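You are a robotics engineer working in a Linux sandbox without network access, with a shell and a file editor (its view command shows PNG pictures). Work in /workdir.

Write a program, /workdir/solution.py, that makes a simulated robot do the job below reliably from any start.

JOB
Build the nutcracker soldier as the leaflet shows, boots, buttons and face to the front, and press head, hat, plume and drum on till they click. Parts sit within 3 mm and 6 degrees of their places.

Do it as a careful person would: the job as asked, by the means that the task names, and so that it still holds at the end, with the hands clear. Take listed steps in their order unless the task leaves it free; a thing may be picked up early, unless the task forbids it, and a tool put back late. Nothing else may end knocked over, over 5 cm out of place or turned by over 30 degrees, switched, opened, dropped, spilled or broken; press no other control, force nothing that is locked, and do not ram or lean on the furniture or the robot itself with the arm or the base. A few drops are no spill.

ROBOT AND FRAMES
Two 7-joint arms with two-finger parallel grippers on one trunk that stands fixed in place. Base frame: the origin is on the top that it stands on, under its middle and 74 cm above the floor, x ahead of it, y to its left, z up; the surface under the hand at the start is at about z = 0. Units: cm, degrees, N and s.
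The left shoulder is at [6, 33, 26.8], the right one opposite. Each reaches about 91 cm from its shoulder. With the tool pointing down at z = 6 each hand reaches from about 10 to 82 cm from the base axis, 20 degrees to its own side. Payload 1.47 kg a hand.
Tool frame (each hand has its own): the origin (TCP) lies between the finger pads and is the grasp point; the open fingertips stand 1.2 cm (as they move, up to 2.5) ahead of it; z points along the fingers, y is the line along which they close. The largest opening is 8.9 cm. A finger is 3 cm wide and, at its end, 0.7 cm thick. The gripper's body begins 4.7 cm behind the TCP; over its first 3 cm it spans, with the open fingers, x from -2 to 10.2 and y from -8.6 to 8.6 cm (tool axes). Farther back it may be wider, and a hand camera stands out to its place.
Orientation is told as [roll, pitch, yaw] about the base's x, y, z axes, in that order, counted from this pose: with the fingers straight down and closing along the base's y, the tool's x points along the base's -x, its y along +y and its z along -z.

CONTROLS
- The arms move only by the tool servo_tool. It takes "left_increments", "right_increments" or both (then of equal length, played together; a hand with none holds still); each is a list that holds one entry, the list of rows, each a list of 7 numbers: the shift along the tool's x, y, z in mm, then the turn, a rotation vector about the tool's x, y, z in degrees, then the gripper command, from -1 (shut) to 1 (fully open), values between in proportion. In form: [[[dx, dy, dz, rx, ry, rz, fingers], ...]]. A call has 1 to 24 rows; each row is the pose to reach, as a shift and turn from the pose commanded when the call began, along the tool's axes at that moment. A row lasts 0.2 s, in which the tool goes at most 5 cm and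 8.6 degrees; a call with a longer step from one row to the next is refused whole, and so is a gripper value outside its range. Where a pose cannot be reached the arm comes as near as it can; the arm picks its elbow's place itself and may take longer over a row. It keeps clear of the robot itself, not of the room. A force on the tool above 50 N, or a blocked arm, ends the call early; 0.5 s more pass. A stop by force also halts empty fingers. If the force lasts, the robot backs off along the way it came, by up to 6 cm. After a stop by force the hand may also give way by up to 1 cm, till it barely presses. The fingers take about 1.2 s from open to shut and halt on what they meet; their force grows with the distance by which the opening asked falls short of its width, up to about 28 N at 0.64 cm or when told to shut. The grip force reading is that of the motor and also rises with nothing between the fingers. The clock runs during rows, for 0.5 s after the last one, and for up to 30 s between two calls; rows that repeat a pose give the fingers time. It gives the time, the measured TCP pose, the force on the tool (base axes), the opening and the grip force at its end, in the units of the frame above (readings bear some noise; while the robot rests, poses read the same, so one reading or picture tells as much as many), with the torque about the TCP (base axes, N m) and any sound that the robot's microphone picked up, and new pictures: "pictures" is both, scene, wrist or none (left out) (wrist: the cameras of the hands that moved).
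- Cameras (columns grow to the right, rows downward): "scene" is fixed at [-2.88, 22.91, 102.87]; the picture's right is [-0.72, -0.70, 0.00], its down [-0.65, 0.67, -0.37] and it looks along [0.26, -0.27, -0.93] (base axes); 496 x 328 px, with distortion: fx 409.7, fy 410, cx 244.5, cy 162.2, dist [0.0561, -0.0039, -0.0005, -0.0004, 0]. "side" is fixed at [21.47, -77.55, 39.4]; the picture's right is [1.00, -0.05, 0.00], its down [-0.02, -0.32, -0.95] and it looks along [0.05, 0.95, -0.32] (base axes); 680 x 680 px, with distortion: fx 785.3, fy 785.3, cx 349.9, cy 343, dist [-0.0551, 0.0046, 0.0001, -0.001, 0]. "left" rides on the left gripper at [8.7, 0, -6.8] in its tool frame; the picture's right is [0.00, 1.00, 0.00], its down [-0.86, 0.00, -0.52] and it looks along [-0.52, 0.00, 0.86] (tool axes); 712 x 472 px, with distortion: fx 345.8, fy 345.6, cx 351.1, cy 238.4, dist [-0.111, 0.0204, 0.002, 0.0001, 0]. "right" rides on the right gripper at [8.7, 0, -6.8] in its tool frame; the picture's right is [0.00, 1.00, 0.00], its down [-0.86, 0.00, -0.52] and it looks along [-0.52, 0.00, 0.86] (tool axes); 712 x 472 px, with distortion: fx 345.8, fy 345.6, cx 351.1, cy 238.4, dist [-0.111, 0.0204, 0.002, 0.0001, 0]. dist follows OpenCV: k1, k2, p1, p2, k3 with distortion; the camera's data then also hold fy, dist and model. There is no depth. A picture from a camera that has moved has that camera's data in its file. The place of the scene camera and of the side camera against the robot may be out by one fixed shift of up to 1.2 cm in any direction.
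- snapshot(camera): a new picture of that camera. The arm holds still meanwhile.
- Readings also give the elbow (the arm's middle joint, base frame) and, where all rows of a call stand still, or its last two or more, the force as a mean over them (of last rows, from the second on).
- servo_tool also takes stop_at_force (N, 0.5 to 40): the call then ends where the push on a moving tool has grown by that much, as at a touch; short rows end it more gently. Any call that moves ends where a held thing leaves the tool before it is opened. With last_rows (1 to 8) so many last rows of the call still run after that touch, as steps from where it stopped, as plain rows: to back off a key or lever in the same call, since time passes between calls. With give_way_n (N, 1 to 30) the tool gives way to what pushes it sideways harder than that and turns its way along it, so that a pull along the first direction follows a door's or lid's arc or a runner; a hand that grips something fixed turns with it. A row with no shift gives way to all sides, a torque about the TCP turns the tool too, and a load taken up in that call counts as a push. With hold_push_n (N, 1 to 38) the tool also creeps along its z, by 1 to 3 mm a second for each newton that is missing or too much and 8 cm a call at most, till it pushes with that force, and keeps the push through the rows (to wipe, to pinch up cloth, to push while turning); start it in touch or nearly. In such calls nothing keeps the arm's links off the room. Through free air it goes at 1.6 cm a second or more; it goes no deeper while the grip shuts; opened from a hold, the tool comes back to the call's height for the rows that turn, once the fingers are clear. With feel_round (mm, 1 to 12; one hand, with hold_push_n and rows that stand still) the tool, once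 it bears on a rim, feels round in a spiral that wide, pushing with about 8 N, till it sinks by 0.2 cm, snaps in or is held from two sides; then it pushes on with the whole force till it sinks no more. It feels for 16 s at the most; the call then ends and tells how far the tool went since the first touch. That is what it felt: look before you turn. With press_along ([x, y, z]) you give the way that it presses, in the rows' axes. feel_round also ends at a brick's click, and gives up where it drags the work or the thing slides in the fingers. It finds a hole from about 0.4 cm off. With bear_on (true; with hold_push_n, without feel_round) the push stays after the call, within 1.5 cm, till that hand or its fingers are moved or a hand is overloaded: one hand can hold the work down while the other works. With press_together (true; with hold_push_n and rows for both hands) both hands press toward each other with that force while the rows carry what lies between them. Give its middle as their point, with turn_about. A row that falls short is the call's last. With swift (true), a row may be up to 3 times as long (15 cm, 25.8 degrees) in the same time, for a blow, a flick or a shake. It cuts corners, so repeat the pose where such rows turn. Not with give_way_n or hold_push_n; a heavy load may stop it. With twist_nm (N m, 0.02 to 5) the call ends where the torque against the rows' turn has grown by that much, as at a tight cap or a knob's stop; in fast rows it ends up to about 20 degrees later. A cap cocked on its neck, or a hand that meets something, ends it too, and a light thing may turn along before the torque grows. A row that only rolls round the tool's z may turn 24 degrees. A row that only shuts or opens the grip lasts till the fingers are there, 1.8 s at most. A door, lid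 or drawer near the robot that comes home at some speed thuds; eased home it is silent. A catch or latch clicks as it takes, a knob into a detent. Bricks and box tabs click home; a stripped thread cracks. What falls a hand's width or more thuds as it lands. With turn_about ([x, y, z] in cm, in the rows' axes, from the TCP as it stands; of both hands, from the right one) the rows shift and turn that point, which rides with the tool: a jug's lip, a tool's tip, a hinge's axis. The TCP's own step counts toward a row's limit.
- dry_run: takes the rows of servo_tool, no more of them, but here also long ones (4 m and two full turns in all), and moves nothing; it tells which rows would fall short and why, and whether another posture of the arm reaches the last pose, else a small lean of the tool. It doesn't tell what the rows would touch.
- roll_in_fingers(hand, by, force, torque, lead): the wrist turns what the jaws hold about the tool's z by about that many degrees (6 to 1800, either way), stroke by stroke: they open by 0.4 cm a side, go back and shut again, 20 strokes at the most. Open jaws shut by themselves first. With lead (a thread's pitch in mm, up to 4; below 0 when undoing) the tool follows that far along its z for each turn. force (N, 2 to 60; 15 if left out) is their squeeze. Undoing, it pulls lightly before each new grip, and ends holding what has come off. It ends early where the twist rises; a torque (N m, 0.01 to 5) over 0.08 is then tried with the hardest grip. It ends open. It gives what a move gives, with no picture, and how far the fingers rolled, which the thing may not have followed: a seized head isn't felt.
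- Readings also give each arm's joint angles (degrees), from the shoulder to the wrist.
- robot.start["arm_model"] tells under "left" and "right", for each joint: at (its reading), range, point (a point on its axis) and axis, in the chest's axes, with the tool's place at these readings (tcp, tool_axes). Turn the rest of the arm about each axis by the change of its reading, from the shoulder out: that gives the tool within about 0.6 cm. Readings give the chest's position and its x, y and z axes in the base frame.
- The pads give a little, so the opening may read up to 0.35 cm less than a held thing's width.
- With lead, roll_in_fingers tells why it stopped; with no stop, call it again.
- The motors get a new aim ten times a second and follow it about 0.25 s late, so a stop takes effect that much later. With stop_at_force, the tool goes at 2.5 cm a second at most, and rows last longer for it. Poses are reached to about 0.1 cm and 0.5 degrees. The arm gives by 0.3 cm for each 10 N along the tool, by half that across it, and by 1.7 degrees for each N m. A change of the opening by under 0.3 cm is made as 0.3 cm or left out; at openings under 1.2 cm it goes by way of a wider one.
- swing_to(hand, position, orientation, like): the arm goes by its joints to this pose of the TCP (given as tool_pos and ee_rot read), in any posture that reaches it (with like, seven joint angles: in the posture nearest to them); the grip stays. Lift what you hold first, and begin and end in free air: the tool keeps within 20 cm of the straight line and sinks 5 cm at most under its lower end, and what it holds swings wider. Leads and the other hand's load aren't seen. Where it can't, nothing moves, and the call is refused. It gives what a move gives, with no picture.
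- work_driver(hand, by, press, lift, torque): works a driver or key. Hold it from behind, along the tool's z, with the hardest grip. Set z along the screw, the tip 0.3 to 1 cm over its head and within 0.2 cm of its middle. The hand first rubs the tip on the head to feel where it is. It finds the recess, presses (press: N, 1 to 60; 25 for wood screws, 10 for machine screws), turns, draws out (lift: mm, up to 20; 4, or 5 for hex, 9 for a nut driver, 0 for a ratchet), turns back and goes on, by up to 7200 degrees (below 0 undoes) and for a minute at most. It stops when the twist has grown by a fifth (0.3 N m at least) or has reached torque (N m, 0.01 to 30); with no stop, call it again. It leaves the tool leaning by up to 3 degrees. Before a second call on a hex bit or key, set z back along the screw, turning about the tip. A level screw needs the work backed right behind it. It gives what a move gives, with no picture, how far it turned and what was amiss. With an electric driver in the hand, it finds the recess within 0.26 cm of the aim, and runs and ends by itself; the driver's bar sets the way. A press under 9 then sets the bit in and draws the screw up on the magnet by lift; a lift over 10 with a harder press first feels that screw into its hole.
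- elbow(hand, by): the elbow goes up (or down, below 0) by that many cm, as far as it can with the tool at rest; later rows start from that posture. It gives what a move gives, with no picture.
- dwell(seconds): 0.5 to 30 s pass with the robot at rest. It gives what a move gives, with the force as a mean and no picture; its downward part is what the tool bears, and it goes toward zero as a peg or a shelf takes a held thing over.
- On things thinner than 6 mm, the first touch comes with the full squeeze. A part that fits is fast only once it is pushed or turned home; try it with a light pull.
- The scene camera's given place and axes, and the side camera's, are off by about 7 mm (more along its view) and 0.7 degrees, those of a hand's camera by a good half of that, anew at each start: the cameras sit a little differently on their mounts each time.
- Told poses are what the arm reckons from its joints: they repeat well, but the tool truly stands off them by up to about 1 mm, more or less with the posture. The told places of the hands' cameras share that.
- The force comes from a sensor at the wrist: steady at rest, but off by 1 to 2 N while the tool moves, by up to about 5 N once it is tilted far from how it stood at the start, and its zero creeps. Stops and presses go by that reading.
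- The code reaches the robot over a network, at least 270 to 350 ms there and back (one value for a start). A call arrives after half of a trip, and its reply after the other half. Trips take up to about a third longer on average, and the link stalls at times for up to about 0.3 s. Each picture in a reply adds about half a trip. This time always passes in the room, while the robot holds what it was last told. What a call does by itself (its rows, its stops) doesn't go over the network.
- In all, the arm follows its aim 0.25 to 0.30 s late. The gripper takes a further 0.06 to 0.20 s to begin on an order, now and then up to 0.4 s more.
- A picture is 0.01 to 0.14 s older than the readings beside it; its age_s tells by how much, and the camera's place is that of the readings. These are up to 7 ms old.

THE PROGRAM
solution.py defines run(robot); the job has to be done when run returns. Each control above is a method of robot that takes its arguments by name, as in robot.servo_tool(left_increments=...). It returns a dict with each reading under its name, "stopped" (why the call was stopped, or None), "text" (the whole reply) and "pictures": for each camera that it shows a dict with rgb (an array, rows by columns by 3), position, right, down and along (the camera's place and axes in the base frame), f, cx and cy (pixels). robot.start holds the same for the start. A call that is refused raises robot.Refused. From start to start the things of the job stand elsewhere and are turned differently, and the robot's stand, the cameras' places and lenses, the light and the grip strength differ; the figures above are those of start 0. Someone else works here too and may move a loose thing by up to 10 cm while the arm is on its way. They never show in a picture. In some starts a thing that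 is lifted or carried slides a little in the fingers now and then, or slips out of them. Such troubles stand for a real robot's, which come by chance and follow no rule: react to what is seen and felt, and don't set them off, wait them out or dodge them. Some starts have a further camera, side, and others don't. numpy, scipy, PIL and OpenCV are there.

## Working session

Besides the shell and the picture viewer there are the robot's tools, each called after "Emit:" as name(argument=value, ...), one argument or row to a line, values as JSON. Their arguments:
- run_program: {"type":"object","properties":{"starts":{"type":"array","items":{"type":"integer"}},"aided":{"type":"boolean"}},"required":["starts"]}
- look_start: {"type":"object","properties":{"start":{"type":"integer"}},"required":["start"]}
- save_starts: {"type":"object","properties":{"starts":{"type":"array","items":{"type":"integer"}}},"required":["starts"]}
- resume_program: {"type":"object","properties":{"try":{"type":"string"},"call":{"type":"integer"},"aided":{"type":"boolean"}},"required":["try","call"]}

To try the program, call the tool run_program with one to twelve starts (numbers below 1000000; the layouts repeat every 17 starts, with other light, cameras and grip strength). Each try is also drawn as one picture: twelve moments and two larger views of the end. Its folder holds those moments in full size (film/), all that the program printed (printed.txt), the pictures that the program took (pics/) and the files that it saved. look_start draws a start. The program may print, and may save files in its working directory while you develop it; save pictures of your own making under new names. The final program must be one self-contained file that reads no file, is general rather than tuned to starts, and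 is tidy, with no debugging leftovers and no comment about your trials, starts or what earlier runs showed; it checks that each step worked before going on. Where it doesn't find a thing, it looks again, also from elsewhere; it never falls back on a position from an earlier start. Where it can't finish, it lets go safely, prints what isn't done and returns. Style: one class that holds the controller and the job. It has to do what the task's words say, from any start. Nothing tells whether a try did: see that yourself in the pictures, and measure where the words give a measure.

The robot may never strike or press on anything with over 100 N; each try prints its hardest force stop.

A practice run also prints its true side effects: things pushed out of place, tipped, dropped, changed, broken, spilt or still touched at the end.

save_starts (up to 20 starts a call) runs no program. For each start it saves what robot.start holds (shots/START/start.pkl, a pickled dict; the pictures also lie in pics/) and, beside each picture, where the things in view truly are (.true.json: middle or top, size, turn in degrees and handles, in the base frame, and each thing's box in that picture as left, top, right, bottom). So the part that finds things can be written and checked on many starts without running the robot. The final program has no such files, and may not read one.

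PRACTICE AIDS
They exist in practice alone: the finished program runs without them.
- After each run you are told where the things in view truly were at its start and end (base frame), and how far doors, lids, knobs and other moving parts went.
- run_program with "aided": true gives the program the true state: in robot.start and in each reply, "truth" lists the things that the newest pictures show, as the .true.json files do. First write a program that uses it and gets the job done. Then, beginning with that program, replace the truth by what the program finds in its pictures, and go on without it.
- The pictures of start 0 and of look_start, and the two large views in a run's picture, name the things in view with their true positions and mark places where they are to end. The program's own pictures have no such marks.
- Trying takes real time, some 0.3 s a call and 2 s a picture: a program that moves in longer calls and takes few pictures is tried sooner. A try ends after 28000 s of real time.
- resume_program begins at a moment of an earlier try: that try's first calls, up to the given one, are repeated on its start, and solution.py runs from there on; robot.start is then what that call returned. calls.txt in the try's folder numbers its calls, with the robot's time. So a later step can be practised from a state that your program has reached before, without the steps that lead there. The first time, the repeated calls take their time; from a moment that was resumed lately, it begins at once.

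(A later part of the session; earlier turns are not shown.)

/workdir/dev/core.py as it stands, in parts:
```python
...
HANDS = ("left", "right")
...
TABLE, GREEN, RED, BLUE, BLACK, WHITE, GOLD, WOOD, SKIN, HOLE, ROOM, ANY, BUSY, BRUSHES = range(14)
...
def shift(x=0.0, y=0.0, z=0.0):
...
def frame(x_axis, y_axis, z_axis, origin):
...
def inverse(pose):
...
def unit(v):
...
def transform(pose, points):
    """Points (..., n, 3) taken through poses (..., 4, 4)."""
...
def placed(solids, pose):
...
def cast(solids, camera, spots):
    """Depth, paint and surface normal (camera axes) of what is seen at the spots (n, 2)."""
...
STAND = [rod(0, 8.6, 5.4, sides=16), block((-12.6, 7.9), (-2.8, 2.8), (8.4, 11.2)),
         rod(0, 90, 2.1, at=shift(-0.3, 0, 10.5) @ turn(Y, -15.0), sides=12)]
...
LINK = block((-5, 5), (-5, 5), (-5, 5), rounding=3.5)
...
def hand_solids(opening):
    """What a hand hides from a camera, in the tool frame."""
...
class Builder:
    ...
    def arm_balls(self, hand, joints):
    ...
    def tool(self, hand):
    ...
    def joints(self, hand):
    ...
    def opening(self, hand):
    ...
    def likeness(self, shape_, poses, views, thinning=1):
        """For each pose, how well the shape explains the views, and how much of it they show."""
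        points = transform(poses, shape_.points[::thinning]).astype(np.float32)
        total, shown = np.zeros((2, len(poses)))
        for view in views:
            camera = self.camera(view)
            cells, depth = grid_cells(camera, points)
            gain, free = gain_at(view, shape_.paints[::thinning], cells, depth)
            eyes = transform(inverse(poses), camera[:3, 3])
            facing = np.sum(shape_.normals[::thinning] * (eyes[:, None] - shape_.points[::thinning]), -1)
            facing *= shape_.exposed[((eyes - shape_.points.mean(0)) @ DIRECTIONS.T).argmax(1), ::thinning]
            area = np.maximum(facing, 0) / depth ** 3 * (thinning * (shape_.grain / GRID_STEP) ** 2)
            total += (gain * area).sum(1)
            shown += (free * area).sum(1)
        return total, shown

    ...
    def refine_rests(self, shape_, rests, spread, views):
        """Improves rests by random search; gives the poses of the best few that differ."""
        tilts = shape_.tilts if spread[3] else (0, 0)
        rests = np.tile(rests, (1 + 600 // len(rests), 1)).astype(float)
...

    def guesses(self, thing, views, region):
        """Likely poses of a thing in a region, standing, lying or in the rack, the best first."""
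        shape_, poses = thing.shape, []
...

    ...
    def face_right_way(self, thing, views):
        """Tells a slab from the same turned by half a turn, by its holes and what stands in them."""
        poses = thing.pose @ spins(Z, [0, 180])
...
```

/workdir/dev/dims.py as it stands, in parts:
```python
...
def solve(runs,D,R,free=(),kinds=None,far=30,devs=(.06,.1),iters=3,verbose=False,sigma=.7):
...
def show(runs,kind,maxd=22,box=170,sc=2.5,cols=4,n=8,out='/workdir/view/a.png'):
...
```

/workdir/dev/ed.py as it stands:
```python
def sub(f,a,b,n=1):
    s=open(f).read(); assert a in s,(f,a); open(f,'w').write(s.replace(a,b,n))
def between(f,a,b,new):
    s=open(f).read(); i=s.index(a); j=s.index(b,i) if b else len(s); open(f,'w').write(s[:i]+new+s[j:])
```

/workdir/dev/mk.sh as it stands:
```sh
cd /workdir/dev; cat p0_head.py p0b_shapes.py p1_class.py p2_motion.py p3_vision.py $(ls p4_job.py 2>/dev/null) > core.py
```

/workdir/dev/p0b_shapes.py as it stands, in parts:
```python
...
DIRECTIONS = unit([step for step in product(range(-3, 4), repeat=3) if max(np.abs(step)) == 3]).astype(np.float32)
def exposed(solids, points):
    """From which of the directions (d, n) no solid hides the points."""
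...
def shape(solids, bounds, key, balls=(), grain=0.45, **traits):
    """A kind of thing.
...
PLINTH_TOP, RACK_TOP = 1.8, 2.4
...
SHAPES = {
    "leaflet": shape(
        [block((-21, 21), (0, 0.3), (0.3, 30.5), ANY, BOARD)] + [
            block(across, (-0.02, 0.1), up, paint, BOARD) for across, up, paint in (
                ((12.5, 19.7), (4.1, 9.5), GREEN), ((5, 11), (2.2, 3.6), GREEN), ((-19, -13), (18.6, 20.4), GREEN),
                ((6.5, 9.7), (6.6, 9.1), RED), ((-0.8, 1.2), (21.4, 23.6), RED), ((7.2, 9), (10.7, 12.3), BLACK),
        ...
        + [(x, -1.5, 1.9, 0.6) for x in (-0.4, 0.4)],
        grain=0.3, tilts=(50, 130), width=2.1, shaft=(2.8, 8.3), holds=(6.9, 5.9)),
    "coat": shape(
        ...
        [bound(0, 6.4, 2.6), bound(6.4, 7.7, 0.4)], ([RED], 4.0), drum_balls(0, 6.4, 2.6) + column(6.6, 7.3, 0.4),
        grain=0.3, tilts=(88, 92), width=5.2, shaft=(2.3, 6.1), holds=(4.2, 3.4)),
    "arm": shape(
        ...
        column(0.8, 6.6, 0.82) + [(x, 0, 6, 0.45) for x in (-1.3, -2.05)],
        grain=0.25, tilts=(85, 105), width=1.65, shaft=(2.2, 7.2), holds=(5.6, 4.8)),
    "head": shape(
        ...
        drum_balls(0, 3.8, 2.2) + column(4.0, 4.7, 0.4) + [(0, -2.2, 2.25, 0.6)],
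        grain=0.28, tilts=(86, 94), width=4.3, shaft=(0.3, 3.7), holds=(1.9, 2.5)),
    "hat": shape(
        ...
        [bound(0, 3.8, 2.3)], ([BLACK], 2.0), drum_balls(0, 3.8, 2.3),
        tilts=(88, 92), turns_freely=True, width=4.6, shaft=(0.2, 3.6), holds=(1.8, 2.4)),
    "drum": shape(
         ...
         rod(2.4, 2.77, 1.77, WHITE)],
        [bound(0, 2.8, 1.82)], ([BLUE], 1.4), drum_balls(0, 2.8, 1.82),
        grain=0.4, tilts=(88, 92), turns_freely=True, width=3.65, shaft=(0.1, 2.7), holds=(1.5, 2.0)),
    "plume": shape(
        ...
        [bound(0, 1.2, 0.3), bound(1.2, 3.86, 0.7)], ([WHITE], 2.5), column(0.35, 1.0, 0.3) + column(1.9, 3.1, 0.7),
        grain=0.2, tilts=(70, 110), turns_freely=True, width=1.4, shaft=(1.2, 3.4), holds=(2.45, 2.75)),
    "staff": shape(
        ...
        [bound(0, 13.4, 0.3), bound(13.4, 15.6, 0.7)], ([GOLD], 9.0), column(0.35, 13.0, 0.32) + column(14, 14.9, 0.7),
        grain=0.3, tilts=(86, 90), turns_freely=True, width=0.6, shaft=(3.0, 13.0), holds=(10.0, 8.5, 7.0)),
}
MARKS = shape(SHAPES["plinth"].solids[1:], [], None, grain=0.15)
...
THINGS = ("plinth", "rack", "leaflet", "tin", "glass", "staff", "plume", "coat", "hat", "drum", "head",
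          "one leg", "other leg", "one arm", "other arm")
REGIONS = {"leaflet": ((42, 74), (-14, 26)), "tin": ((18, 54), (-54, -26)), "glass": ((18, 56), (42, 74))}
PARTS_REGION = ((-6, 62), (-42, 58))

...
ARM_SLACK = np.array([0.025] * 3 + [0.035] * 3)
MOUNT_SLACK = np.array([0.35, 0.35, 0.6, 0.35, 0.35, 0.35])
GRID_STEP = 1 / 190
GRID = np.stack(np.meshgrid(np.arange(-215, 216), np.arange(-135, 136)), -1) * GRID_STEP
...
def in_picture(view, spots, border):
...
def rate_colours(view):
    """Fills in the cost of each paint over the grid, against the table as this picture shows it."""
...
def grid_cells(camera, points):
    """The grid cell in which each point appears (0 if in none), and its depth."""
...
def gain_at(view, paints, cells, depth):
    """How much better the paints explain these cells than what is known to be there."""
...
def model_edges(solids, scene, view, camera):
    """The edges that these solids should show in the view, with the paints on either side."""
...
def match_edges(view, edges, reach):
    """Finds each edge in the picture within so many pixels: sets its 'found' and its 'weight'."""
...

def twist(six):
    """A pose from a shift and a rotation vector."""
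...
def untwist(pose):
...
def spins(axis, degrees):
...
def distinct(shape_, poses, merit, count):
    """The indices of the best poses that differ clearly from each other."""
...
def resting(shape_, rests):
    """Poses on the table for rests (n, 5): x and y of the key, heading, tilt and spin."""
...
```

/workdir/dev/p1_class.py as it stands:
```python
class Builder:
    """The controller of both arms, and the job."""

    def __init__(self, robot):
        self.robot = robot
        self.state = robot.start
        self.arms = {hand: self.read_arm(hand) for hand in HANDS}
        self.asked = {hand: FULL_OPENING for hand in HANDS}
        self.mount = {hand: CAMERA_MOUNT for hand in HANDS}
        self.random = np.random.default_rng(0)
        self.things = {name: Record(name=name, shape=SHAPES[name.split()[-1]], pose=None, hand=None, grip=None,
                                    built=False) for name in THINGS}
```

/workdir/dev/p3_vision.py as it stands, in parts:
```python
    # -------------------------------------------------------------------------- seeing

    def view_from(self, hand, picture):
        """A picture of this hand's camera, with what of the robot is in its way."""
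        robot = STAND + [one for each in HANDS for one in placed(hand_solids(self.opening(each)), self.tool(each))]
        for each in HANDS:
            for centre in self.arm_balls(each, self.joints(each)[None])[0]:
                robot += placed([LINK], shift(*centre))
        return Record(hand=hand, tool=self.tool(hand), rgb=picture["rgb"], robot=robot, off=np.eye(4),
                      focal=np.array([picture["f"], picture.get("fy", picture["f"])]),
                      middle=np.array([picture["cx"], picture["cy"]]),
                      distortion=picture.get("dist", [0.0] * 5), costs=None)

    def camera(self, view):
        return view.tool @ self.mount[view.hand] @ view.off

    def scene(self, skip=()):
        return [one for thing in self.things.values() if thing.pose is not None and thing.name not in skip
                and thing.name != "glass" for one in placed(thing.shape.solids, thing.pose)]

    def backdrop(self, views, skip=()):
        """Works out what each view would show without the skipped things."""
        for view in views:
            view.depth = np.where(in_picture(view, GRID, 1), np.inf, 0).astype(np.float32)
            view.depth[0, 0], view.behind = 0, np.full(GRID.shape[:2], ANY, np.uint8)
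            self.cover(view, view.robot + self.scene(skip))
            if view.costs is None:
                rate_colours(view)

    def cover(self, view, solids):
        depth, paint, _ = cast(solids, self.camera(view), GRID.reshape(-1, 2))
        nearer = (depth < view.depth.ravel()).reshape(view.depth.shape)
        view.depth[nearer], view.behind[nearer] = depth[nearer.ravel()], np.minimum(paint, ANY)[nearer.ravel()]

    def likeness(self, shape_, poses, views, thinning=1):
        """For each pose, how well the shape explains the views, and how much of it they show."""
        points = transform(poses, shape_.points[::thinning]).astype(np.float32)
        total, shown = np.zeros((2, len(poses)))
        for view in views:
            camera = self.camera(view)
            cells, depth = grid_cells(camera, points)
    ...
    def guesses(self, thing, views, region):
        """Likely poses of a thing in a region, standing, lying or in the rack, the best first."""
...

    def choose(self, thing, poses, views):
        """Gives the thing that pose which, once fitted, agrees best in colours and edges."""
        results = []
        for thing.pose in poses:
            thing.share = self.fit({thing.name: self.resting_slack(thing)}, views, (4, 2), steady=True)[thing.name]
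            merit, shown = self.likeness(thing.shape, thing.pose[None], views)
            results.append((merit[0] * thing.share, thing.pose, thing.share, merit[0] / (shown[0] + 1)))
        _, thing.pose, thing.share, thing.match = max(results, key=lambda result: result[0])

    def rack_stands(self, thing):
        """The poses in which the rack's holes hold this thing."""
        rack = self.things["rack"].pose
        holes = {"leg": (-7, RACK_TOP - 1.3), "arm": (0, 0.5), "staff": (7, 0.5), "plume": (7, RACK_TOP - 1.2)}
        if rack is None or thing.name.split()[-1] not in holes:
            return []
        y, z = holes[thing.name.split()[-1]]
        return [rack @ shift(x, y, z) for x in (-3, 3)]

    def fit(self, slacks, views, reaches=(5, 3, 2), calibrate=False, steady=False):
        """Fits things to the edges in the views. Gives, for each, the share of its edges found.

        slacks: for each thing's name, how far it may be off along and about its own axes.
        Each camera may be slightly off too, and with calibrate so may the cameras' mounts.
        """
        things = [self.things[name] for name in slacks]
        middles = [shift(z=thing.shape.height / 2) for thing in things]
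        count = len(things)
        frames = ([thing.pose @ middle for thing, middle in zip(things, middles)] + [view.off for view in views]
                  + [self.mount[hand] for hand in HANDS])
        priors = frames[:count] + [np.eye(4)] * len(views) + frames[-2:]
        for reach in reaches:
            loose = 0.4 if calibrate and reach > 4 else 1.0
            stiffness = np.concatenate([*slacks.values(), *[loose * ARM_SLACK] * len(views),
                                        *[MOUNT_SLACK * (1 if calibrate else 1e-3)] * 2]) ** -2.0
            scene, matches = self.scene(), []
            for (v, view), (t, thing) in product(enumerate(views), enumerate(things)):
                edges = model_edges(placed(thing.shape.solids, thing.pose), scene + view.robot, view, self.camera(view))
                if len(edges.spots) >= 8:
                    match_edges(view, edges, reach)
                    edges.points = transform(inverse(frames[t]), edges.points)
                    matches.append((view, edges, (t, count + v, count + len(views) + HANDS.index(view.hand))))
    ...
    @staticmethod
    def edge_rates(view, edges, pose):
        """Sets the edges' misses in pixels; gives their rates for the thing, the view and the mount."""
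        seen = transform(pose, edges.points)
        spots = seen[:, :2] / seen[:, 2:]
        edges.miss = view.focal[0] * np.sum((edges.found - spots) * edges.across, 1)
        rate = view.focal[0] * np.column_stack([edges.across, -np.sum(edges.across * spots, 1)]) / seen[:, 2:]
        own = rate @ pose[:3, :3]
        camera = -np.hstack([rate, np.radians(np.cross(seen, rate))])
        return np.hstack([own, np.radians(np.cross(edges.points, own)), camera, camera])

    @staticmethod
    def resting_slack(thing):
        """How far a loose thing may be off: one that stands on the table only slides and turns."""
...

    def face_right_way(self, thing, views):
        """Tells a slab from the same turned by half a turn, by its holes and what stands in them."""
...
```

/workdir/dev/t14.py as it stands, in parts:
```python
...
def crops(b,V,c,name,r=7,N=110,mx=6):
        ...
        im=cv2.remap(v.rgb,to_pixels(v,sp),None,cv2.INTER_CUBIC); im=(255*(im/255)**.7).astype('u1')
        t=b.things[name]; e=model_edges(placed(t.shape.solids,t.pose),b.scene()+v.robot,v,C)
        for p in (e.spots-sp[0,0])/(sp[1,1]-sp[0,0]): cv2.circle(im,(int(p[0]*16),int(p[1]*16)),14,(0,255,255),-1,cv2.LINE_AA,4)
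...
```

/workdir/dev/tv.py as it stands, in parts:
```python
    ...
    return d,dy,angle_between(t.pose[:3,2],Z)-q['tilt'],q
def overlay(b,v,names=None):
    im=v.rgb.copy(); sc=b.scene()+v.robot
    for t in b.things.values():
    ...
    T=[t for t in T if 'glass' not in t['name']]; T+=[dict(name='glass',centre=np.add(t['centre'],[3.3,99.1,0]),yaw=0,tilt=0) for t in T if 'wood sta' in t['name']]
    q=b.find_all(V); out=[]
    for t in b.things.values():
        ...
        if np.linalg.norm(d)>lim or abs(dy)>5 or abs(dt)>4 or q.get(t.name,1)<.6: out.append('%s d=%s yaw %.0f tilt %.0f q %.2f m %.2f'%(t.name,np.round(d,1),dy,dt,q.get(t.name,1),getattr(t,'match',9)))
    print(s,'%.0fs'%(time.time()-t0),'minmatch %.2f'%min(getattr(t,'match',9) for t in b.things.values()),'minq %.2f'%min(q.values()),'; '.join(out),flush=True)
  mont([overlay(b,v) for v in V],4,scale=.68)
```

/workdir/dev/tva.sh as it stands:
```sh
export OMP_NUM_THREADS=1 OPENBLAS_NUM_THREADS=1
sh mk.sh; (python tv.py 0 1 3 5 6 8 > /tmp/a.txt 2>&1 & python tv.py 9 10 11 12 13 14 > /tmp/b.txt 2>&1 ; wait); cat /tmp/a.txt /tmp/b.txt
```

```bash
cd /workdir/dev; python - <<'E'
from ed import *
sub('p0b_shapes.py',"([BLUE], 1.4)","([BLUE, WHITE], 2.2)")
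sub('p0b_shapes.py',"holds=(6.9, 5.9))","holds=(7.0, 6.1, 5.2))")
sub('p0b_shapes.py',"holds=(4.2, 3.4))","holds=(4.6, 3.8))")
sub('p0b_shapes.py',"holds=(5.6, 4.8))","holds=(5.9, 5.0, 4.1))")
sub('p0b_shapes.py',"holds=(1.9, 2.5))","holds=(1.8, 2.3, 2.8))")
sub('p0b_shapes.py',"holds=(1.8, 2.4))","holds=(1.9, 2.4, 2.9))")
sub('p0b_shapes.py',"holds=(1.5, 2.0))","holds=(1.7, 2.1, 2.5))")
sub('p0b_shapes.py',"shaft=(1.2, 3.4), holds=(2.45, 2.75))","shaft=(1.2, 2.9), holds=(2.3, 2.7, 3.1))")
sub('p0b_shapes.py',"holds=(10.0, 8.5, 7.0))","holds=(6.0, 8.0, 10.0))")
open('p3_vision.py','w').write('''    # -------------------------------------------------------------------------- seeing

    def view_from(self, hand, picture):
        """A picture of this hand's camera, with what of the robot is in its way."""
        robot = STAND + [one for each in HANDS for one in placed(hand_solids(self.opening(each)), self.tool(each))]
        for each in HANDS:
            for centre in self.arm_balls(each, self.joints(each)[None])[0]:
                robot += placed([LINK], shift(*centre))
        return Record(hand=hand, tool=self.tool(hand), rgb=picture["rgb"], robot=robot, off=np.eye(4),
                      focal=np.array([picture["f"], picture.get("fy", picture["f"])]),
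                      middle=np.array([picture["cx"], picture["cy"]]),
                      distortion=picture.get("dist", [0.0] * 5), costs=None)

    def camera(self, view):
        return view.tool @ self.mount[view.hand] @ view.off

    def opaque(self, skip=()):
        return [thing for thing in self.things.values()
                if thing.pose is not None and thing.name not in skip and thing.name != "glass"]

    def backdrop(self, views, skip=()):
        """Works out what each view would show without the skipped things."""
        for view in views:
            if view.costs is None:
                depth, paint, _ = cast(view.robot, self.camera(view), GRID.reshape(-1, 2))
                view.bare = depth.reshape(GRID.shape[:2]) * in_picture(view, GRID, 1), paint.reshape(GRID.shape[:2])
                view.bare[0][0, 0] = 0
            view.depth, view.behind = view.bare[0].astype(np.float32), view.bare[1].astype(np.uint8)
            view.owner = np.full(GRID.shape[:2], -1, np.int8)
            for thing in self.opaque(skip):
                self.cover(view, thing)
            if view.costs is None:
                rate_colours(view)

    def cover(self, view, thing):
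        """Adds a thing to what the view is known to show."""
        corners = transform(inverse(self.camera(view)) @ thing.pose, thing.shape.corners)
        cells = (corners[:, :2] / np.maximum(corners[:, 2:], 0.1) - GRID[0, 0]) / GRID_STEP
        (left, top), (right, bottom) = np.maximum([cells.min(0), cells.max(0) + 2], 0).astype(int)
        box = np.s_[top:bottom, left:right]
        if GRID[box].size:
            depth, paint, _ = cast(placed(thing.shape.solids, thing.pose), self.camera(view), GRID[box].reshape(-1, 2))
            nearer = (depth < view.depth[box].ravel() - 0.01).reshape(view.depth[box].shape)
            view.depth[box][nearer], view.owner[box][nearer] = depth[nearer.ravel()], THINGS.index(thing.name)
            view.behind[box][nearer] = np.minimum(paint, ANY)[nearer.ravel()]

'''+(lambda s:s[s.index('    def likeness'):s.index('    def choose')])(open('p3_vision.py').read())+'''    def choose(self, thing, poses, views):
        """Gives the thing that pose which, once fitted, agrees best in colours and edges.

        Tells whether that agreement is good enough to trust.
        """
        results = []
        for thing.pose in poses:
            share = self.fit([self.at_rest(thing)], views, (4, 2))[0]
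            merit, shown = self.likeness(thing.shape, thing.pose[None], views)
            results.append((merit[0] * share, thing.pose, share > 0.5 and merit[0] > 0.3 * shown[0] + 30))
        _, thing.pose, trusted = max(results, key=lambda result: result[0])
        return trusted

    def rack_stands(self, thing):
        """The poses in which the rack's holes hold this thing."""
        rack = self.things["rack"].pose
        if rack is None or thing.kind not in RACK_HOLES:
            return []
        return [rack @ shift(x, *RACK_HOLES[thing.kind]) for x in (-3, 3)]

    def figure(self):
        return [self.things["plinth"]] + [thing for thing in self.things.values() if thing.seat]

    def at_rest(self, thing):
        """A thing that rests, and how far it may be off: standing, set in a hole or lying."""
        middle, axis = transform(thing.pose, (0, 0, thing.shape.height / 2)), thing.pose[:3, 2]
        if thing.name == "plinth":
            return Record(things=self.figure(), frame=thing.pose, slack=(1, 1, 0.004, 0.02, 0.02, 15))
        if abs(axis[2]) > 0.999 and transform(thing.pose, thing.shape.corners)[:, 2].min() < 0.1:
            return Record(things=[thing], frame=shift(*middle), slack=(1, 1, 0.004, 0.04, 0.04, 15))
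        if abs(axis[2]) > 0.97:
            return Record(things=[thing], frame=thing.pose @ shift(z=1.2), slack=(0.2, 0.2, 0.06, 1.5, 1.5, 15))
        level = unit(np.cross(Z, axis))
        return Record(things=[thing], frame=frame(level, np.cross(axis, level), axis, middle),
                      slack=(0.5, 0.12, 0.5, 2.5, 5, 15))

    def fit(self, groups, views, reaches, calibrate=False):
        """Fits groups of things to the edges in the views; gives each one's share of edges found.

        The things of a group move as one, with a slack along and about the axes of its frame.
        With calibrate, each picture and each camera's mount may be slightly off as well.
        """
        count = len(groups)
        frames = ([group.frame for group in groups] + [view.off for view in views]
                  + [self.mount[hand] for hand in HANDS])
        priors = frames[:count] + [np.eye(4) if calibrate else view.off for view in views] + frames[-2:]
        members = [(g, thing, inverse(group.frame) @ thing.pose)
                   for g, group in enumerate(groups) for thing in group.things]
        for reach in reaches:
            give = 1.0 if calibrate else 1e-3
            stiffness = np.concatenate([*(group.slack for group in groups), *[give * MOUNT_SLACK] * 2,
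                                        *[give * ARM_SLACK * (0.4 if reach > 4 else 1)] * len(views)]) ** -2.0
            stiffness[6 * count:] = np.roll(stiffness[6 * count:], -12)
            scene = [one for thing in self.opaque() for one in placed(thing.shape.solids, thing.pose)]
            matches = []
            for (v, view), (g, thing, _) in product(enumerate(views), members):
                edges = model_edges(placed(thing.shape.solids, thing.pose), scene + view.robot, view, self.camera(view))
                if len(edges.spots) >= 8:
                    match_edges(view, edges, reach)
                    edges.points = transform(inverse(frames[g]), edges.points)
                    matches.append((view, edges, (g, count + v, count + len(views) + HANDS.index(view.hand))))
            for width in np.maximum(reach / np.array([2.5, 4.0, 6.0]), 0.6):
                normal = np.diag(stiffness)
                pull = -stiffness * np.concatenate([untwist(inverse(a) @ b) for a, b in zip(priors, frames)])
                for view, edges, (g, v, m) in matches:
                    rates = edge_rates(view, edges, inverse(view.tool @ frames[m] @ frames[v]) @ frames[g])
                    slots = np.add.outer(6 * np.array([g, v, m]), np.arange(6)).ravel()
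                    weight = EDGE_WEIGHT * edges.weight / (1 + (edges.miss / width) ** 2) ** 1.5
                    normal[np.ix_(slots, slots)] += rates.T @ (weight[:, None] * rates)
                    pull[slots] += rates.T @ (weight * edges.miss)
                steps = np.linalg.solve(normal, pull).reshape(-1, 6)
                frames = [pose @ twist(step) for pose, step in zip(frames, steps)]
            for g, thing, offset in members:
                thing.pose = frames[g] @ offset
            if calibrate:
                self.mount.update(zip(HANDS, frames[-2:]))
                for view, pose in zip(views, frames[count:]):
                    view.off = pose
        hits = [[] for _ in groups]
        for _, edges, (g, _, _) in matches:
            hits[g].extend((np.abs(edges.miss) < 1.2) & (edges.weight > 0.2))
        return [np.mean(each) if len(each) > 12 else 0.0 for each in hits]

    def find_all(self, views):
        """Finds every thing in the survey views, and with that the true mounts of the cameras."""
        self.backdrop(views)
        for thing in self.things.values():
            poses = self.guesses(thing, views, REGIONS.get(thing.name, PARTS_REGION))
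            thing.pose, thing.views = poses[0], list(views)
            if thing.name == "leaflet":
                slabs = [self.things["rack"], self.things["plinth"]]
                self.fit([self.at_rest(slab) for slab in slabs], views, (10, 7, 5, 3), calibrate=True)
                self.fit([self.at_rest(thing)], views, (8, 5, 3))
                self.backdrop(views, skip=("rack", "plinth"))
                for slab in slabs:
                    self.face_right_way(slab, views)
                self.backdrop(views)
            elif thing.name != "glass":
                thing.lost = bool(thing.shape.tilts) and not self.choose(thing, poses, views)
                for view in views:
                    self.cover(view, thing)
        self.fit([self.at_rest(thing) for thing in self.things.values() if thing.name not in REGIONS and not thing.lost],
                 views, (3, 2), calibrate=True)

'''+(lambda s:s[s.index('    def face_right_way'):])(open('p3_vision.py').read()))
sub('p3_vision.py','''[*(group.slack for group in groups), *[give * MOUNT_SLACK] * 2,
                                        *[give * ARM_SLACK * (0.4 if reach > 4 else 1)] * len(views)]) ** -2.0
            stiffness[6 * count:] = np.roll(stiffness[6 * count:], -12)
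''','''[*(group.slack for group in groups),
                                        *[give * ARM_SLACK * (0.4 if reach > 4 else 1)] * len(views),
                                        *[give * MOUNT_SLACK] * 2]) ** -2.0
''')
sub('p0b_shapes.py','def twist(six):','''def edge_rates(view, edges, pose):
    """Sets the edges' misses in pixels; gives their rates for the thing, the view and the mount."""
    seen = transform(pose, edges.points)
    spots = seen[:, :2] / seen[:, 2:]
    edges.miss = view.focal[0] * np.sum((edges.found - spots) * edges.across, 1)
    rate = view.focal[0] * np.column_stack([edges.across, -np.sum(edges.across * spots, 1)]) / seen[:, 2:]
    own = rate @ pose[:3, :3]
    camera = -np.hstack([rate, np.radians(np.cross(seen, rate))])
    return np.hstack([own, np.radians(np.cross(edges.points, own)), camera, camera])


def twist(six):''')
sub('p0b_shapes.py',"GRID_STEP = 1 / 190","EDGE_WEIGHT = 0.5  # per pixel squared; neighbouring edge points share their errors\nGRID_STEP = 1 / 190")
sub('p0b_shapes.py',"PARTS_REGION =","RACK_HOLES = {\"leg\": (-7, RACK_TOP - 1.3), \"arm\": (0, 0.5), \"staff\": (7, 0.5), \"plume\": (7, RACK_TOP - 1.2)}\nPARTS_REGION =")
between('p1_class.py','        self.things =',None,'''        self.things = {name: Record(name=name, kind=name.split()[-1], shape=SHAPES[name.split()[-1]], pose=None,
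                                    views=[], lost=False, hand=None, grip=None, seat=None) for name in THINGS}

''')
sub('tv.py',"q=b.find_all(V); out=[]","b.find_all(V); out=[]; q={t.name:0 for t in b.things.values() if t.lost}")
sub('tv.py',"'minmatch %.2f'%min(getattr(t,'match',9) for t in b.things.values()),'minq %.2f'%min(q.values()),","")
sub('tv.py',"sc=b.scene()+v.robot","sc=scene(b)+v.robot")
sub('tv.py',"def overlay","def scene(b): return [one for t in b.opaque() for one in placed(t.shape.solids,t.pose)]\ndef overlay")
sub('t14.py',"b.scene()","scene(b)")
sub('tv.py',"    print(s,'%.0fs'","    pickle.dump({k:t.pose for k,t in b.things.items()},open(f'/workdir/dev/lay{s}.pkl','wb'))\n    print(s,'%.0fs'")
E
rm -f fit*.pkl cols.npy; sh tva.sh
```

```text
Traceback (most recent call last):
  File "/workdir/dev/tv.py", line 31, in <module>
    n=f'006_start{s}'; b,V=load(n); M,T=pickle.load(open(f'/workdir/runs/{n}/mount.pkl','rb')); t0=time.time()
                           ~~~~^^^
  File "/workdir/dev/tv.py", line 27, in load
    for h,p in r.get('pictures',{}).items(): b.state=r; V.append(b.view_from(h,p))
                                                                 ^^^^^^^^^^^
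AttributeError: 'Builder' object has no attribute 'view_from'
Traceback (most recent call last):
  File "/workdir/dev/tv.py", line 31, in <module>
    n=f'006_start{s}'; b,V=load(n); M,T=pickle.load(open(f'/workdir/runs/{n}/mount.pkl','rb')); t0=time.time()
                           ~~~~^^^
  File "/workdir/dev/tv.py", line 27, in load
    for h,p in r.get('pictures',{}).items(): b.state=r; V.append(b.view_from(h,p))
                                                                 ^^^^^^^^^^^
AttributeError: 'Builder' object has no attribute 'view_from'Traceback (most recent call last):
  File "<stdin>", line 57, in <module>
  File "<stdin>", line 57, in <lambda>
ValueError: substring not found
```

```bash
cd /workdir/dev; cat > p3_vision.py <<'E'
    # -------------------------------------------------------------------------- seeing

    def view_from(self, hand, picture):
        """A picture of this hand's camera, with what of the robot is in its way."""
        robot = STAND + [one for each in HANDS for one in placed(hand_solids(self.opening(each)), self.tool(each))]
        for each in HANDS:
            for centre in self.arm_balls(each, self.joints(each)[None])[0]:
                robot += placed([LINK], shift(*centre))
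        return Record(hand=hand, tool=self.tool(hand), rgb=picture["rgb"], robot=robot, off=np.eye(4),
                      focal=np.array([picture["f"], picture.get("fy", picture["f"])]),
                      middle=np.array([picture["cx"], picture["cy"]]),
                      distortion=picture.get("dist", [0.0] * 5), costs=None)

    def camera(self, view):
        return view.tool @ self.mount[view.hand] @ view.off

    def opaque(self, skip=()):
        return [thing for thing in self.things.values()
                if thing.pose is not None and thing.name not in skip and thing.name != "glass"]

    def backdrop(self, views, skip=()):
        """Works out what each view would show without the skipped things."""
        for view in views:
            if view.costs is None:
                depth, paint, _ = cast(view.robot, self.camera(view), GRID.reshape(-1, 2))
                view.bare = depth.reshape(GRID.shape[:2]) * in_picture(view, GRID, 1), paint.reshape(GRID.shape[:2])
            view.depth, view.behind = view.bare[0].astype(np.float32), view.bare[1].astype(np.uint8)
            view.depth[0, 0], view.owner = 0, np.full(GRID.shape[:2], -1, np.int8)
            for thing in self.opaque(skip):
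                self.cover(view, thing)
            if view.costs is None:
                rate_colours(view)

    def cover(self, view, thing):
        """Adds a thing to what the view is known to show."""
        corners = transform(inverse(self.camera(view)) @ thing.pose, thing.shape.corners)
        cells = (corners[:, :2] / np.maximum(corners[:, 2:], 0.1) - GRID[0, 0]) / GRID_STEP
        (left, top), (right, bottom) = np.maximum([cells.min(0), cells.max(0) + 2], 0).astype(int)
        box = np.s_[top:bottom, left:right]
        if GRID[box].size:
            depth, paint, _ = cast(placed(thing.shape.solids, thing.pose), self.camera(view), GRID[box].reshape(-1, 2))
            nearer = (depth < view.depth[box].ravel() - 0.01).reshape(view.depth[box].shape)
            view.depth[box][nearer], view.owner[box][nearer] = depth[nearer.ravel()], THINGS.index(thing.name)
            view.behind[box][nearer] = np.minimum(paint, ANY)[nearer.ravel()]

    def likeness(self, shape_, poses, views, thinning=1):
        """For each pose, how well the shape explains the views, and how much of it they show."""
        points = transform(poses, shape_.points[::thinning]).astype(np.float32)
        total, shown = np.zeros((2, len(poses)))
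        for view in views:
            camera = self.camera(view)
            cells, depth = grid_cells(camera, points)
            gain, free = gain_at(view, shape_.paints[::thinning], cells, depth)
            eyes = transform(inverse(poses), camera[:3, 3])
            facing = np.sum(shape_.normals[::thinning] * (eyes[:, None] - shape_.points[::thinning]), -1)
            facing *= shape_.exposed[((eyes - shape_.points.mean(0)) @ DIRECTIONS.T).argmax(1), ::thinning]
            area = np.maximum(facing, 0) / depth ** 3 * (thinning * (shape_.grain / GRID_STEP) ** 2)
            total += (gain * area).sum(1)
            shown += (free * area).sum(1)
        return total, shown

    def key_spots(self, paints, height, views, region, size=0.0):
        """The places of a region ((x0, x1), (y0, y1)) where paints stand out most at this height."""
        places = np.stack(np.meshgrid(*(np.arange(*span, 0.5) for span in region), [height]), -1)[:, :, 0]
        total = np.zeros(places.shape[:2])
        for view in views:
            cells = grid_cells(self.camera(view), places)
            total += np.max([gain_at(view, paint, *cells)[0] for paint in paints], axis=0).clip(-0.7)
        total = ndimage.gaussian_filter(total, max(1.5, 0.4 * size))
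        peaks = (total == ndimage.maximum_filter(total, 5)) & (total >= min(0.2 * total.max(), total.max()))
        return places[peaks][np.argsort(-total[peaks])[:8], :2]

    def refine_rests(self, shape_, rests, spread, views):
        """Improves rests by random search; gives the poses of the best few that differ."""
        tilts = shape_.tilts if spread[3] else (0, 0)
        rests = np.tile(rests, (1 + 600 // len(rests), 1)).astype(float)
        rests[:, :2] += spread[:2] * self.random.normal(size=(len(rests), 2))
        merit = self.likeness(shape_, resting(shape_, rests), views, 6)[0]
        for keep, scale, thinning in ((14, 1, 6), (10, 0.7, 4), (6, 0.4, 2), (6, 0.3, 2), (4, 0.12, 1)):
            rests = rests[distinct(shape_, resting(shape_, rests), merit, keep)]
            noise = np.insert(self.random.normal(size=(len(rests), 24, 5)), 0, 0, axis=1)
            rests = rests[:, None] + scale * noise * spread
            rests[..., 3] = rests[..., 3].clip(*tilts)
            merit = self.likeness(shape_, resting(shape_, rests.reshape(-1, 5)), views, thinning)[0]
            merit = merit.reshape(len(rests), -1)
            rests, merit = rests[np.arange(len(rests)), merit.argmax(1)], merit.max(1)
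            if scale == 0.4 and shape_.tilts and not shape_.turns_freely:
                rests = np.array([(*rest[:3], np.clip(rest[3] + lean, *tilts), spin)
                                  for rest in rests[np.argsort(-merit)[:2]]
                                  for lean in ((0, -10, 10) if spread[3] else (0,)) for spin in range(0, 360, 10)])
                merit = self.likeness(shape_, resting(shape_, rests), views, thinning)[0]
        return resting(shape_, rests)

    def guesses(self, thing, views, region):
        """Likely poses of a thing in a region, standing, lying or in the rack, the best first."""
        shape_, poses = thing.shape, []
        paints, height = shape_.key
        turns, swivel = ([0], 0) if shape_.turns_freely else (np.arange(0, 360, 20), 15)
        stands = [pose for stand in self.rack_stands(thing) for pose in stand @ spins(Z, turns)]
        if stands and thing.name in ("staff", "plume"):
            merit, shown = self.likeness(shape_, np.array(stands), views)
            if (merit / (shown + 1)).max() > 0.3:
                return stands[merit.argmax()][None]
        if thing.name == "leaflet":
            rests = product(*(np.arange(*span, 1.5) for span in region), range(-105, -70, 6), [0], [0])
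            poses += list(self.refine_rests(shape_, np.array(list(rests)), (0.7, 0.7, 3, 0, 0), views))
        elif thing.name not in ("staff", "plume"):
            size = np.ptp(shape_.corners[:, 0])
            spots = self.key_spots(paints, height, views, region, size)
            rests = np.array([(*spot, heading, 0, 0) for spot in spots for heading in turns])
            wide = max(0.5, size / 7)
            poses += list(self.refine_rests(shape_, rests, (wide, wide, swivel, 0, 0), views))
        if shape_.tilts:
            spots = self.key_spots(paints, max(shape_.width / 2, 1.0), views, region)
            tilts = (65, 90, 110) if np.ptp(shape_.tilts) > 50 else (90,)
            rests = np.array([(*spot, heading, tilt, spin) for spot in spots for heading in range(0, 360, 20)
                              for tilt in tilts for spin in (0, 90, 180, 270)[:len(turns)]])
            poses += list(self.refine_rests(shape_, rests, (0.6, 0.6, 10, 6, 2 * swivel), views))
        poses = np.array(poses + stands)
        merit = self.likeness(shape_, poses, views)[0]
        best = distinct(shape_, poses, merit, 4)
        return poses[best[merit[best] >= min(0.6 * merit.max(), merit.max())]]

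    def choose(self, thing, poses, views):
        """Gives the thing that pose which, once fitted, agrees best in colours and edges.

        Tells whether that agreement is good enough to trust.
        """
        results = []
        for thing.pose in poses:
            share = self.fit([self.at_rest(thing)], views, (4, 2))[0]
            merit, shown = self.likeness(thing.shape, thing.pose[None], views)
            results.append((merit[0] * share, thing.pose, share > 0.5 and merit[0] > 0.3 * shown[0] + 30))
        _, thing.pose, trusted = max(results, key=lambda result: result[0])
        return trusted

    def rack_stands(self, thing):
        """The poses in which the rack's holes hold this thing."""
        rack = self.things["rack"].pose
        if rack is None or thing.kind not in RACK_HOLES:
            return []
        return [rack @ shift(x, *RACK_HOLES[thing.kind]) for x in (-3, 3)]

    def figure(self):
        return [self.things["plinth"]] + [thing for thing in self.things.values() if thing.seat]

    def at_rest(self, thing):
        """A thing that rests, and how far it may be off: standing, set in a hole or lying."""
        middle, axis = transform(thing.pose, (0, 0, thing.shape.height / 2)), thing.pose[:3, 2]
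        if thing.name == "plinth":
            return Record(things=self.figure(), frame=thing.pose, slack=(1, 1, 0.004, 0.02, 0.02, 15))
        if abs(axis[2]) > 0.999 and (not thing.shape.tilts or transform(thing.pose, thing.shape.corners)[:, 2].min() < 0.1):
            return Record(things=[thing], frame=shift(*middle), slack=(1, 1, 0.004, 0.04, 0.04, 15))
        if abs(axis[2]) > 0.97:
            return Record(things=[thing], frame=thing.pose @ shift(z=1.2), slack=(0.2, 0.2, 0.06, 1.5, 1.5, 15))
        level = unit(np.cross(Z, axis))
        return Record(things=[thing], frame=frame(level, np.cross(axis, level), axis, middle),
                      slack=(0.5, 0.12, 0.5, 2.5, 5, 15))

    def fit(self, groups, views, reaches, calibrate=False):
        """Fits groups of things to the edges in the views; gives each one's share of edges found.

        The things of a group move as one, with a slack along and about the axes of its frame.
        With calibrate, each picture and each camera's mount may be slightly off as well.
        """
        count = len(groups)
        frames = ([group.frame for group in groups] + [view.off for view in views]
                  + [self.mount[hand] for hand in HANDS])
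        priors = frames[:count] + [np.eye(4) if calibrate else view.off for view in views] + frames[-2:]
        members = [(g, thing, inverse(group.frame) @ thing.pose)
                   for g, group in enumerate(groups) for thing in group.things]
        for reach in reaches:
            give = 1.0 if calibrate else 1e-3
            stiffness = np.concatenate([*(group.slack for group in groups),
                                        *[give * ARM_SLACK * (0.4 if reach > 4 else 1)] * len(views),
                                        *[give * MOUNT_SLACK] * 2]) ** -2.0
            scene = [one for thing in self.opaque() for one in placed(thing.shape.solids, thing.pose)]
            matches = []
            for (v, view), (g, thing, _) in product(enumerate(views), members):
                edges = model_edges(placed(thing.shape.solids, thing.pose), scene + view.robot, view, self.camera(view))
                if len(edges.spots) >= 8:
                    match_edges(view, edges, reach)
                    edges.points = transform(inverse(frames[g]), edges.points)
                    matches.append((view, edges, (g, count + v, count + len(views) + HANDS.index(view.hand))))
            for width in np.maximum(reach / np.array([2.5, 4.0, 6.0]), 0.6):
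                normal = np.diag(stiffness)
                pull = -stiffness * np.concatenate([untwist(inverse(a) @ b) for a, b in zip(priors, frames)])
                for view, edges, (g, v, m) in matches:
                    rates = edge_rates(view, edges, inverse(view.tool @ frames[m] @ frames[v]) @ frames[g])
                    slots = np.add.outer(6 * np.array([g, v, m]), np.arange(6)).ravel()
                    weight = EDGE_WEIGHT * edges.weight / (1 + (edges.miss / width) ** 2) ** 1.5
                    normal[np.ix_(slots, slots)] += rates.T @ (weight[:, None] * rates)
                    pull[slots] += rates.T @ (weight * edges.miss)
                steps = np.linalg.solve(normal, pull).reshape(-1, 6)
                frames = [pose @ twist(step) for pose, step in zip(frames, steps)]
            for g, thing, offset in members:
                thing.pose = frames[g] @ offset
            if calibrate:
                self.mount.update(zip(HANDS, frames[-2:]))
                for view, pose in zip(views, frames[count:]):
                    view.off = pose
        hits = [[] for _ in groups]
        for _, edges, (g, _, _) in matches:
            hits[g].extend((np.abs(edges.miss) < 1.2) & (edges.weight > 0.2))
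        return [np.mean(each) if len(each) > 12 else 0.0 for each in hits]

    def find_all(self, views):
        """Finds every thing in the survey views, and with that the true mounts of the cameras."""
        self.backdrop(views)
        for thing in self.things.values():
            poses = self.guesses(thing, views, REGIONS.get(thing.name, PARTS_REGION))
            thing.pose, thing.views = poses[0], list(views)
            if thing.name == "leaflet":
                slabs = [self.things["rack"], self.things["plinth"]]
                self.fit([self.at_rest(slab) for slab in slabs], views, (10, 7, 5, 3), calibrate=True)
                self.fit([self.at_rest(thing)], views, (8, 5, 3))
                self.backdrop(views, skip=("rack", "plinth"))
                for slab in slabs:
                    self.face_right_way(slab, views)
                self.backdrop(views)
            elif thing.name != "glass":
                thing.lost = bool(thing.shape.tilts) and not self.choose(thing, poses, views)
                for view in views:
                    self.cover(view, thing)
        self.fit([self.at_rest(thing) for thing in self.things.values() if thing.name not in REGIONS and not thing.lost],
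                 views, (3, 2), calibrate=True)

    def face_right_way(self, thing, views):
        """Tells a slab from the same turned by half a turn, by its holes and what stands in them."""
        poses = thing.pose @ spins(Z, [0, 180])
        if thing.name == "rack":
            merit = [self.likeness(SHAPES["staff"], pose @ [shift(x, 7, 0.5) for x in (-3, 3)], views)[0].max()
                     for pose in poses]
        else:
            merit = self.likeness(MARKS, poses, views)[0]
        thing.pose = poses[np.argmax(merit)]

E
python - <<'E'
from ed import *
sub('p0b_shapes.py','def twist(six):','''def edge_rates(view, edges, pose):
    """Sets the edges' misses in pixels; gives their rates for the thing, the view and the mount."""
    seen = transform(pose, edges.points)
    spots = seen[:, :2] / seen[:, 2:]
    edges.miss = view.focal[0] * np.sum((edges.found - spots) * edges.across, 1)
    rate = view.focal[0] * np.column_stack([edges.across, -np.sum(edges.across * spots, 1)]) / seen[:, 2:]
    own = rate @ pose[:3, :3]
    camera = -np.hstack([rate, np.radians(np.cross(seen, rate))])
    return np.hstack([own, np.radians(np.cross(edges.points, own)), camera, camera])


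def twist(six):''')
sub('p0b_shapes.py',"GRID_STEP = 1 / 190","EDGE_WEIGHT = 1.0  # per pixel squared; neighbouring edge points share their errors\nGRID_STEP = 1 / 190")
sub('p0b_shapes.py',"PARTS_REGION =","RACK_HOLES = {\"leg\": (-7, RACK_TOP - 1.3), \"arm\": (0, 0.5), \"staff\": (7, 0.5), \"plume\": (7, RACK_TOP - 1.2)}\nPARTS_REGION =")
between('p1_class.py','        self.things =',None,'''        self.things = {name: Record(name=name, kind=name.split()[-1], shape=SHAPES[name.split()[-1]], pose=None,
                                    views=[], lost=False, hand=None, grip=None, seat=None) for name in THINGS}

''')
sub('tv.py',"q=b.find_all(V); out=[]","b.find_all(V); out=[]; q={t.name:0 for t in b.things.values() if t.lost}")
sub('tv.py',"'minmatch %.2f'%min(getattr(t,'match',9) for t in b.things.values()),'minq %.2f'%min(q.values()),","")
sub('tv.py',"sc=b.scene()+v.robot","sc=scene(b)+v.robot")
sub('tv.py',"def overlay","def scene(b): return [one for t in b.opaque() for one in placed(t.shape.solids,t.pose)]\ndef overlay")
sub('t14.py',"b.scene()","scene(b)")
sub('tv.py',"    print(s,'%.0fs'","    pickle.dump({k:t.pose for k,t in b.things.items()},open(f'/workdir/dev/lay{s}.pkl','wb'))\n    print(s,'%.0fs'")
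E
sh tva.sh; which git; mkdir -p /workdir/bak; cat > bak.sh <<'E'
d=/workdir/bak/$(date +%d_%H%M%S); mkdir -p $d; cp /workdir/dev/*.py /workdir/dev/*.sh $d
E
sh bak.sh
```

```text
0 11s coat d=[-0.  0. -0.] yaw 113 tilt 0 q 1.00 m 9.00
1 10s coat d=[-0.   0.  -0.1] yaw -73 tilt 0 q 1.00 m 9.00
3 10s coat d=[-0. -0. -0.] yaw -16 tilt 0 q 1.00 m 9.00
5 11s 
6 11s 
8 11s other leg d=[ 0.  -0.1  0.3] yaw -180 tilt -0 q 1.00 m 9.00
9 12s one leg d=[0.6 0.3 0. ] yaw -67 tilt 0 q 1.00 m 9.00
10 10s coat d=[-0.  -0.1 -0. ] yaw 16 tilt 0 q 1.00 m 9.00
11 11s glass d=[-15.  -10.8   0. ] yaw 0 tilt 0 q 1.00 m 9.00; coat d=[-0.  -0.1 -0.1] yaw 20 tilt 0 q 1.00 m 9.00
12 10s 
13 11s plume d=[ 0.1  0.1 -0.1] yaw 0 tilt -5 q 1.00 m 9.00; other leg d=[0.2 0.3 0.1] yaw 18 tilt 0 q 1.00 m 9.00
14 11s which: no git in (/usr/local/sbin:/usr/local/bin:/usr/sbin:/usr/bin:/sbin:/bin)
```

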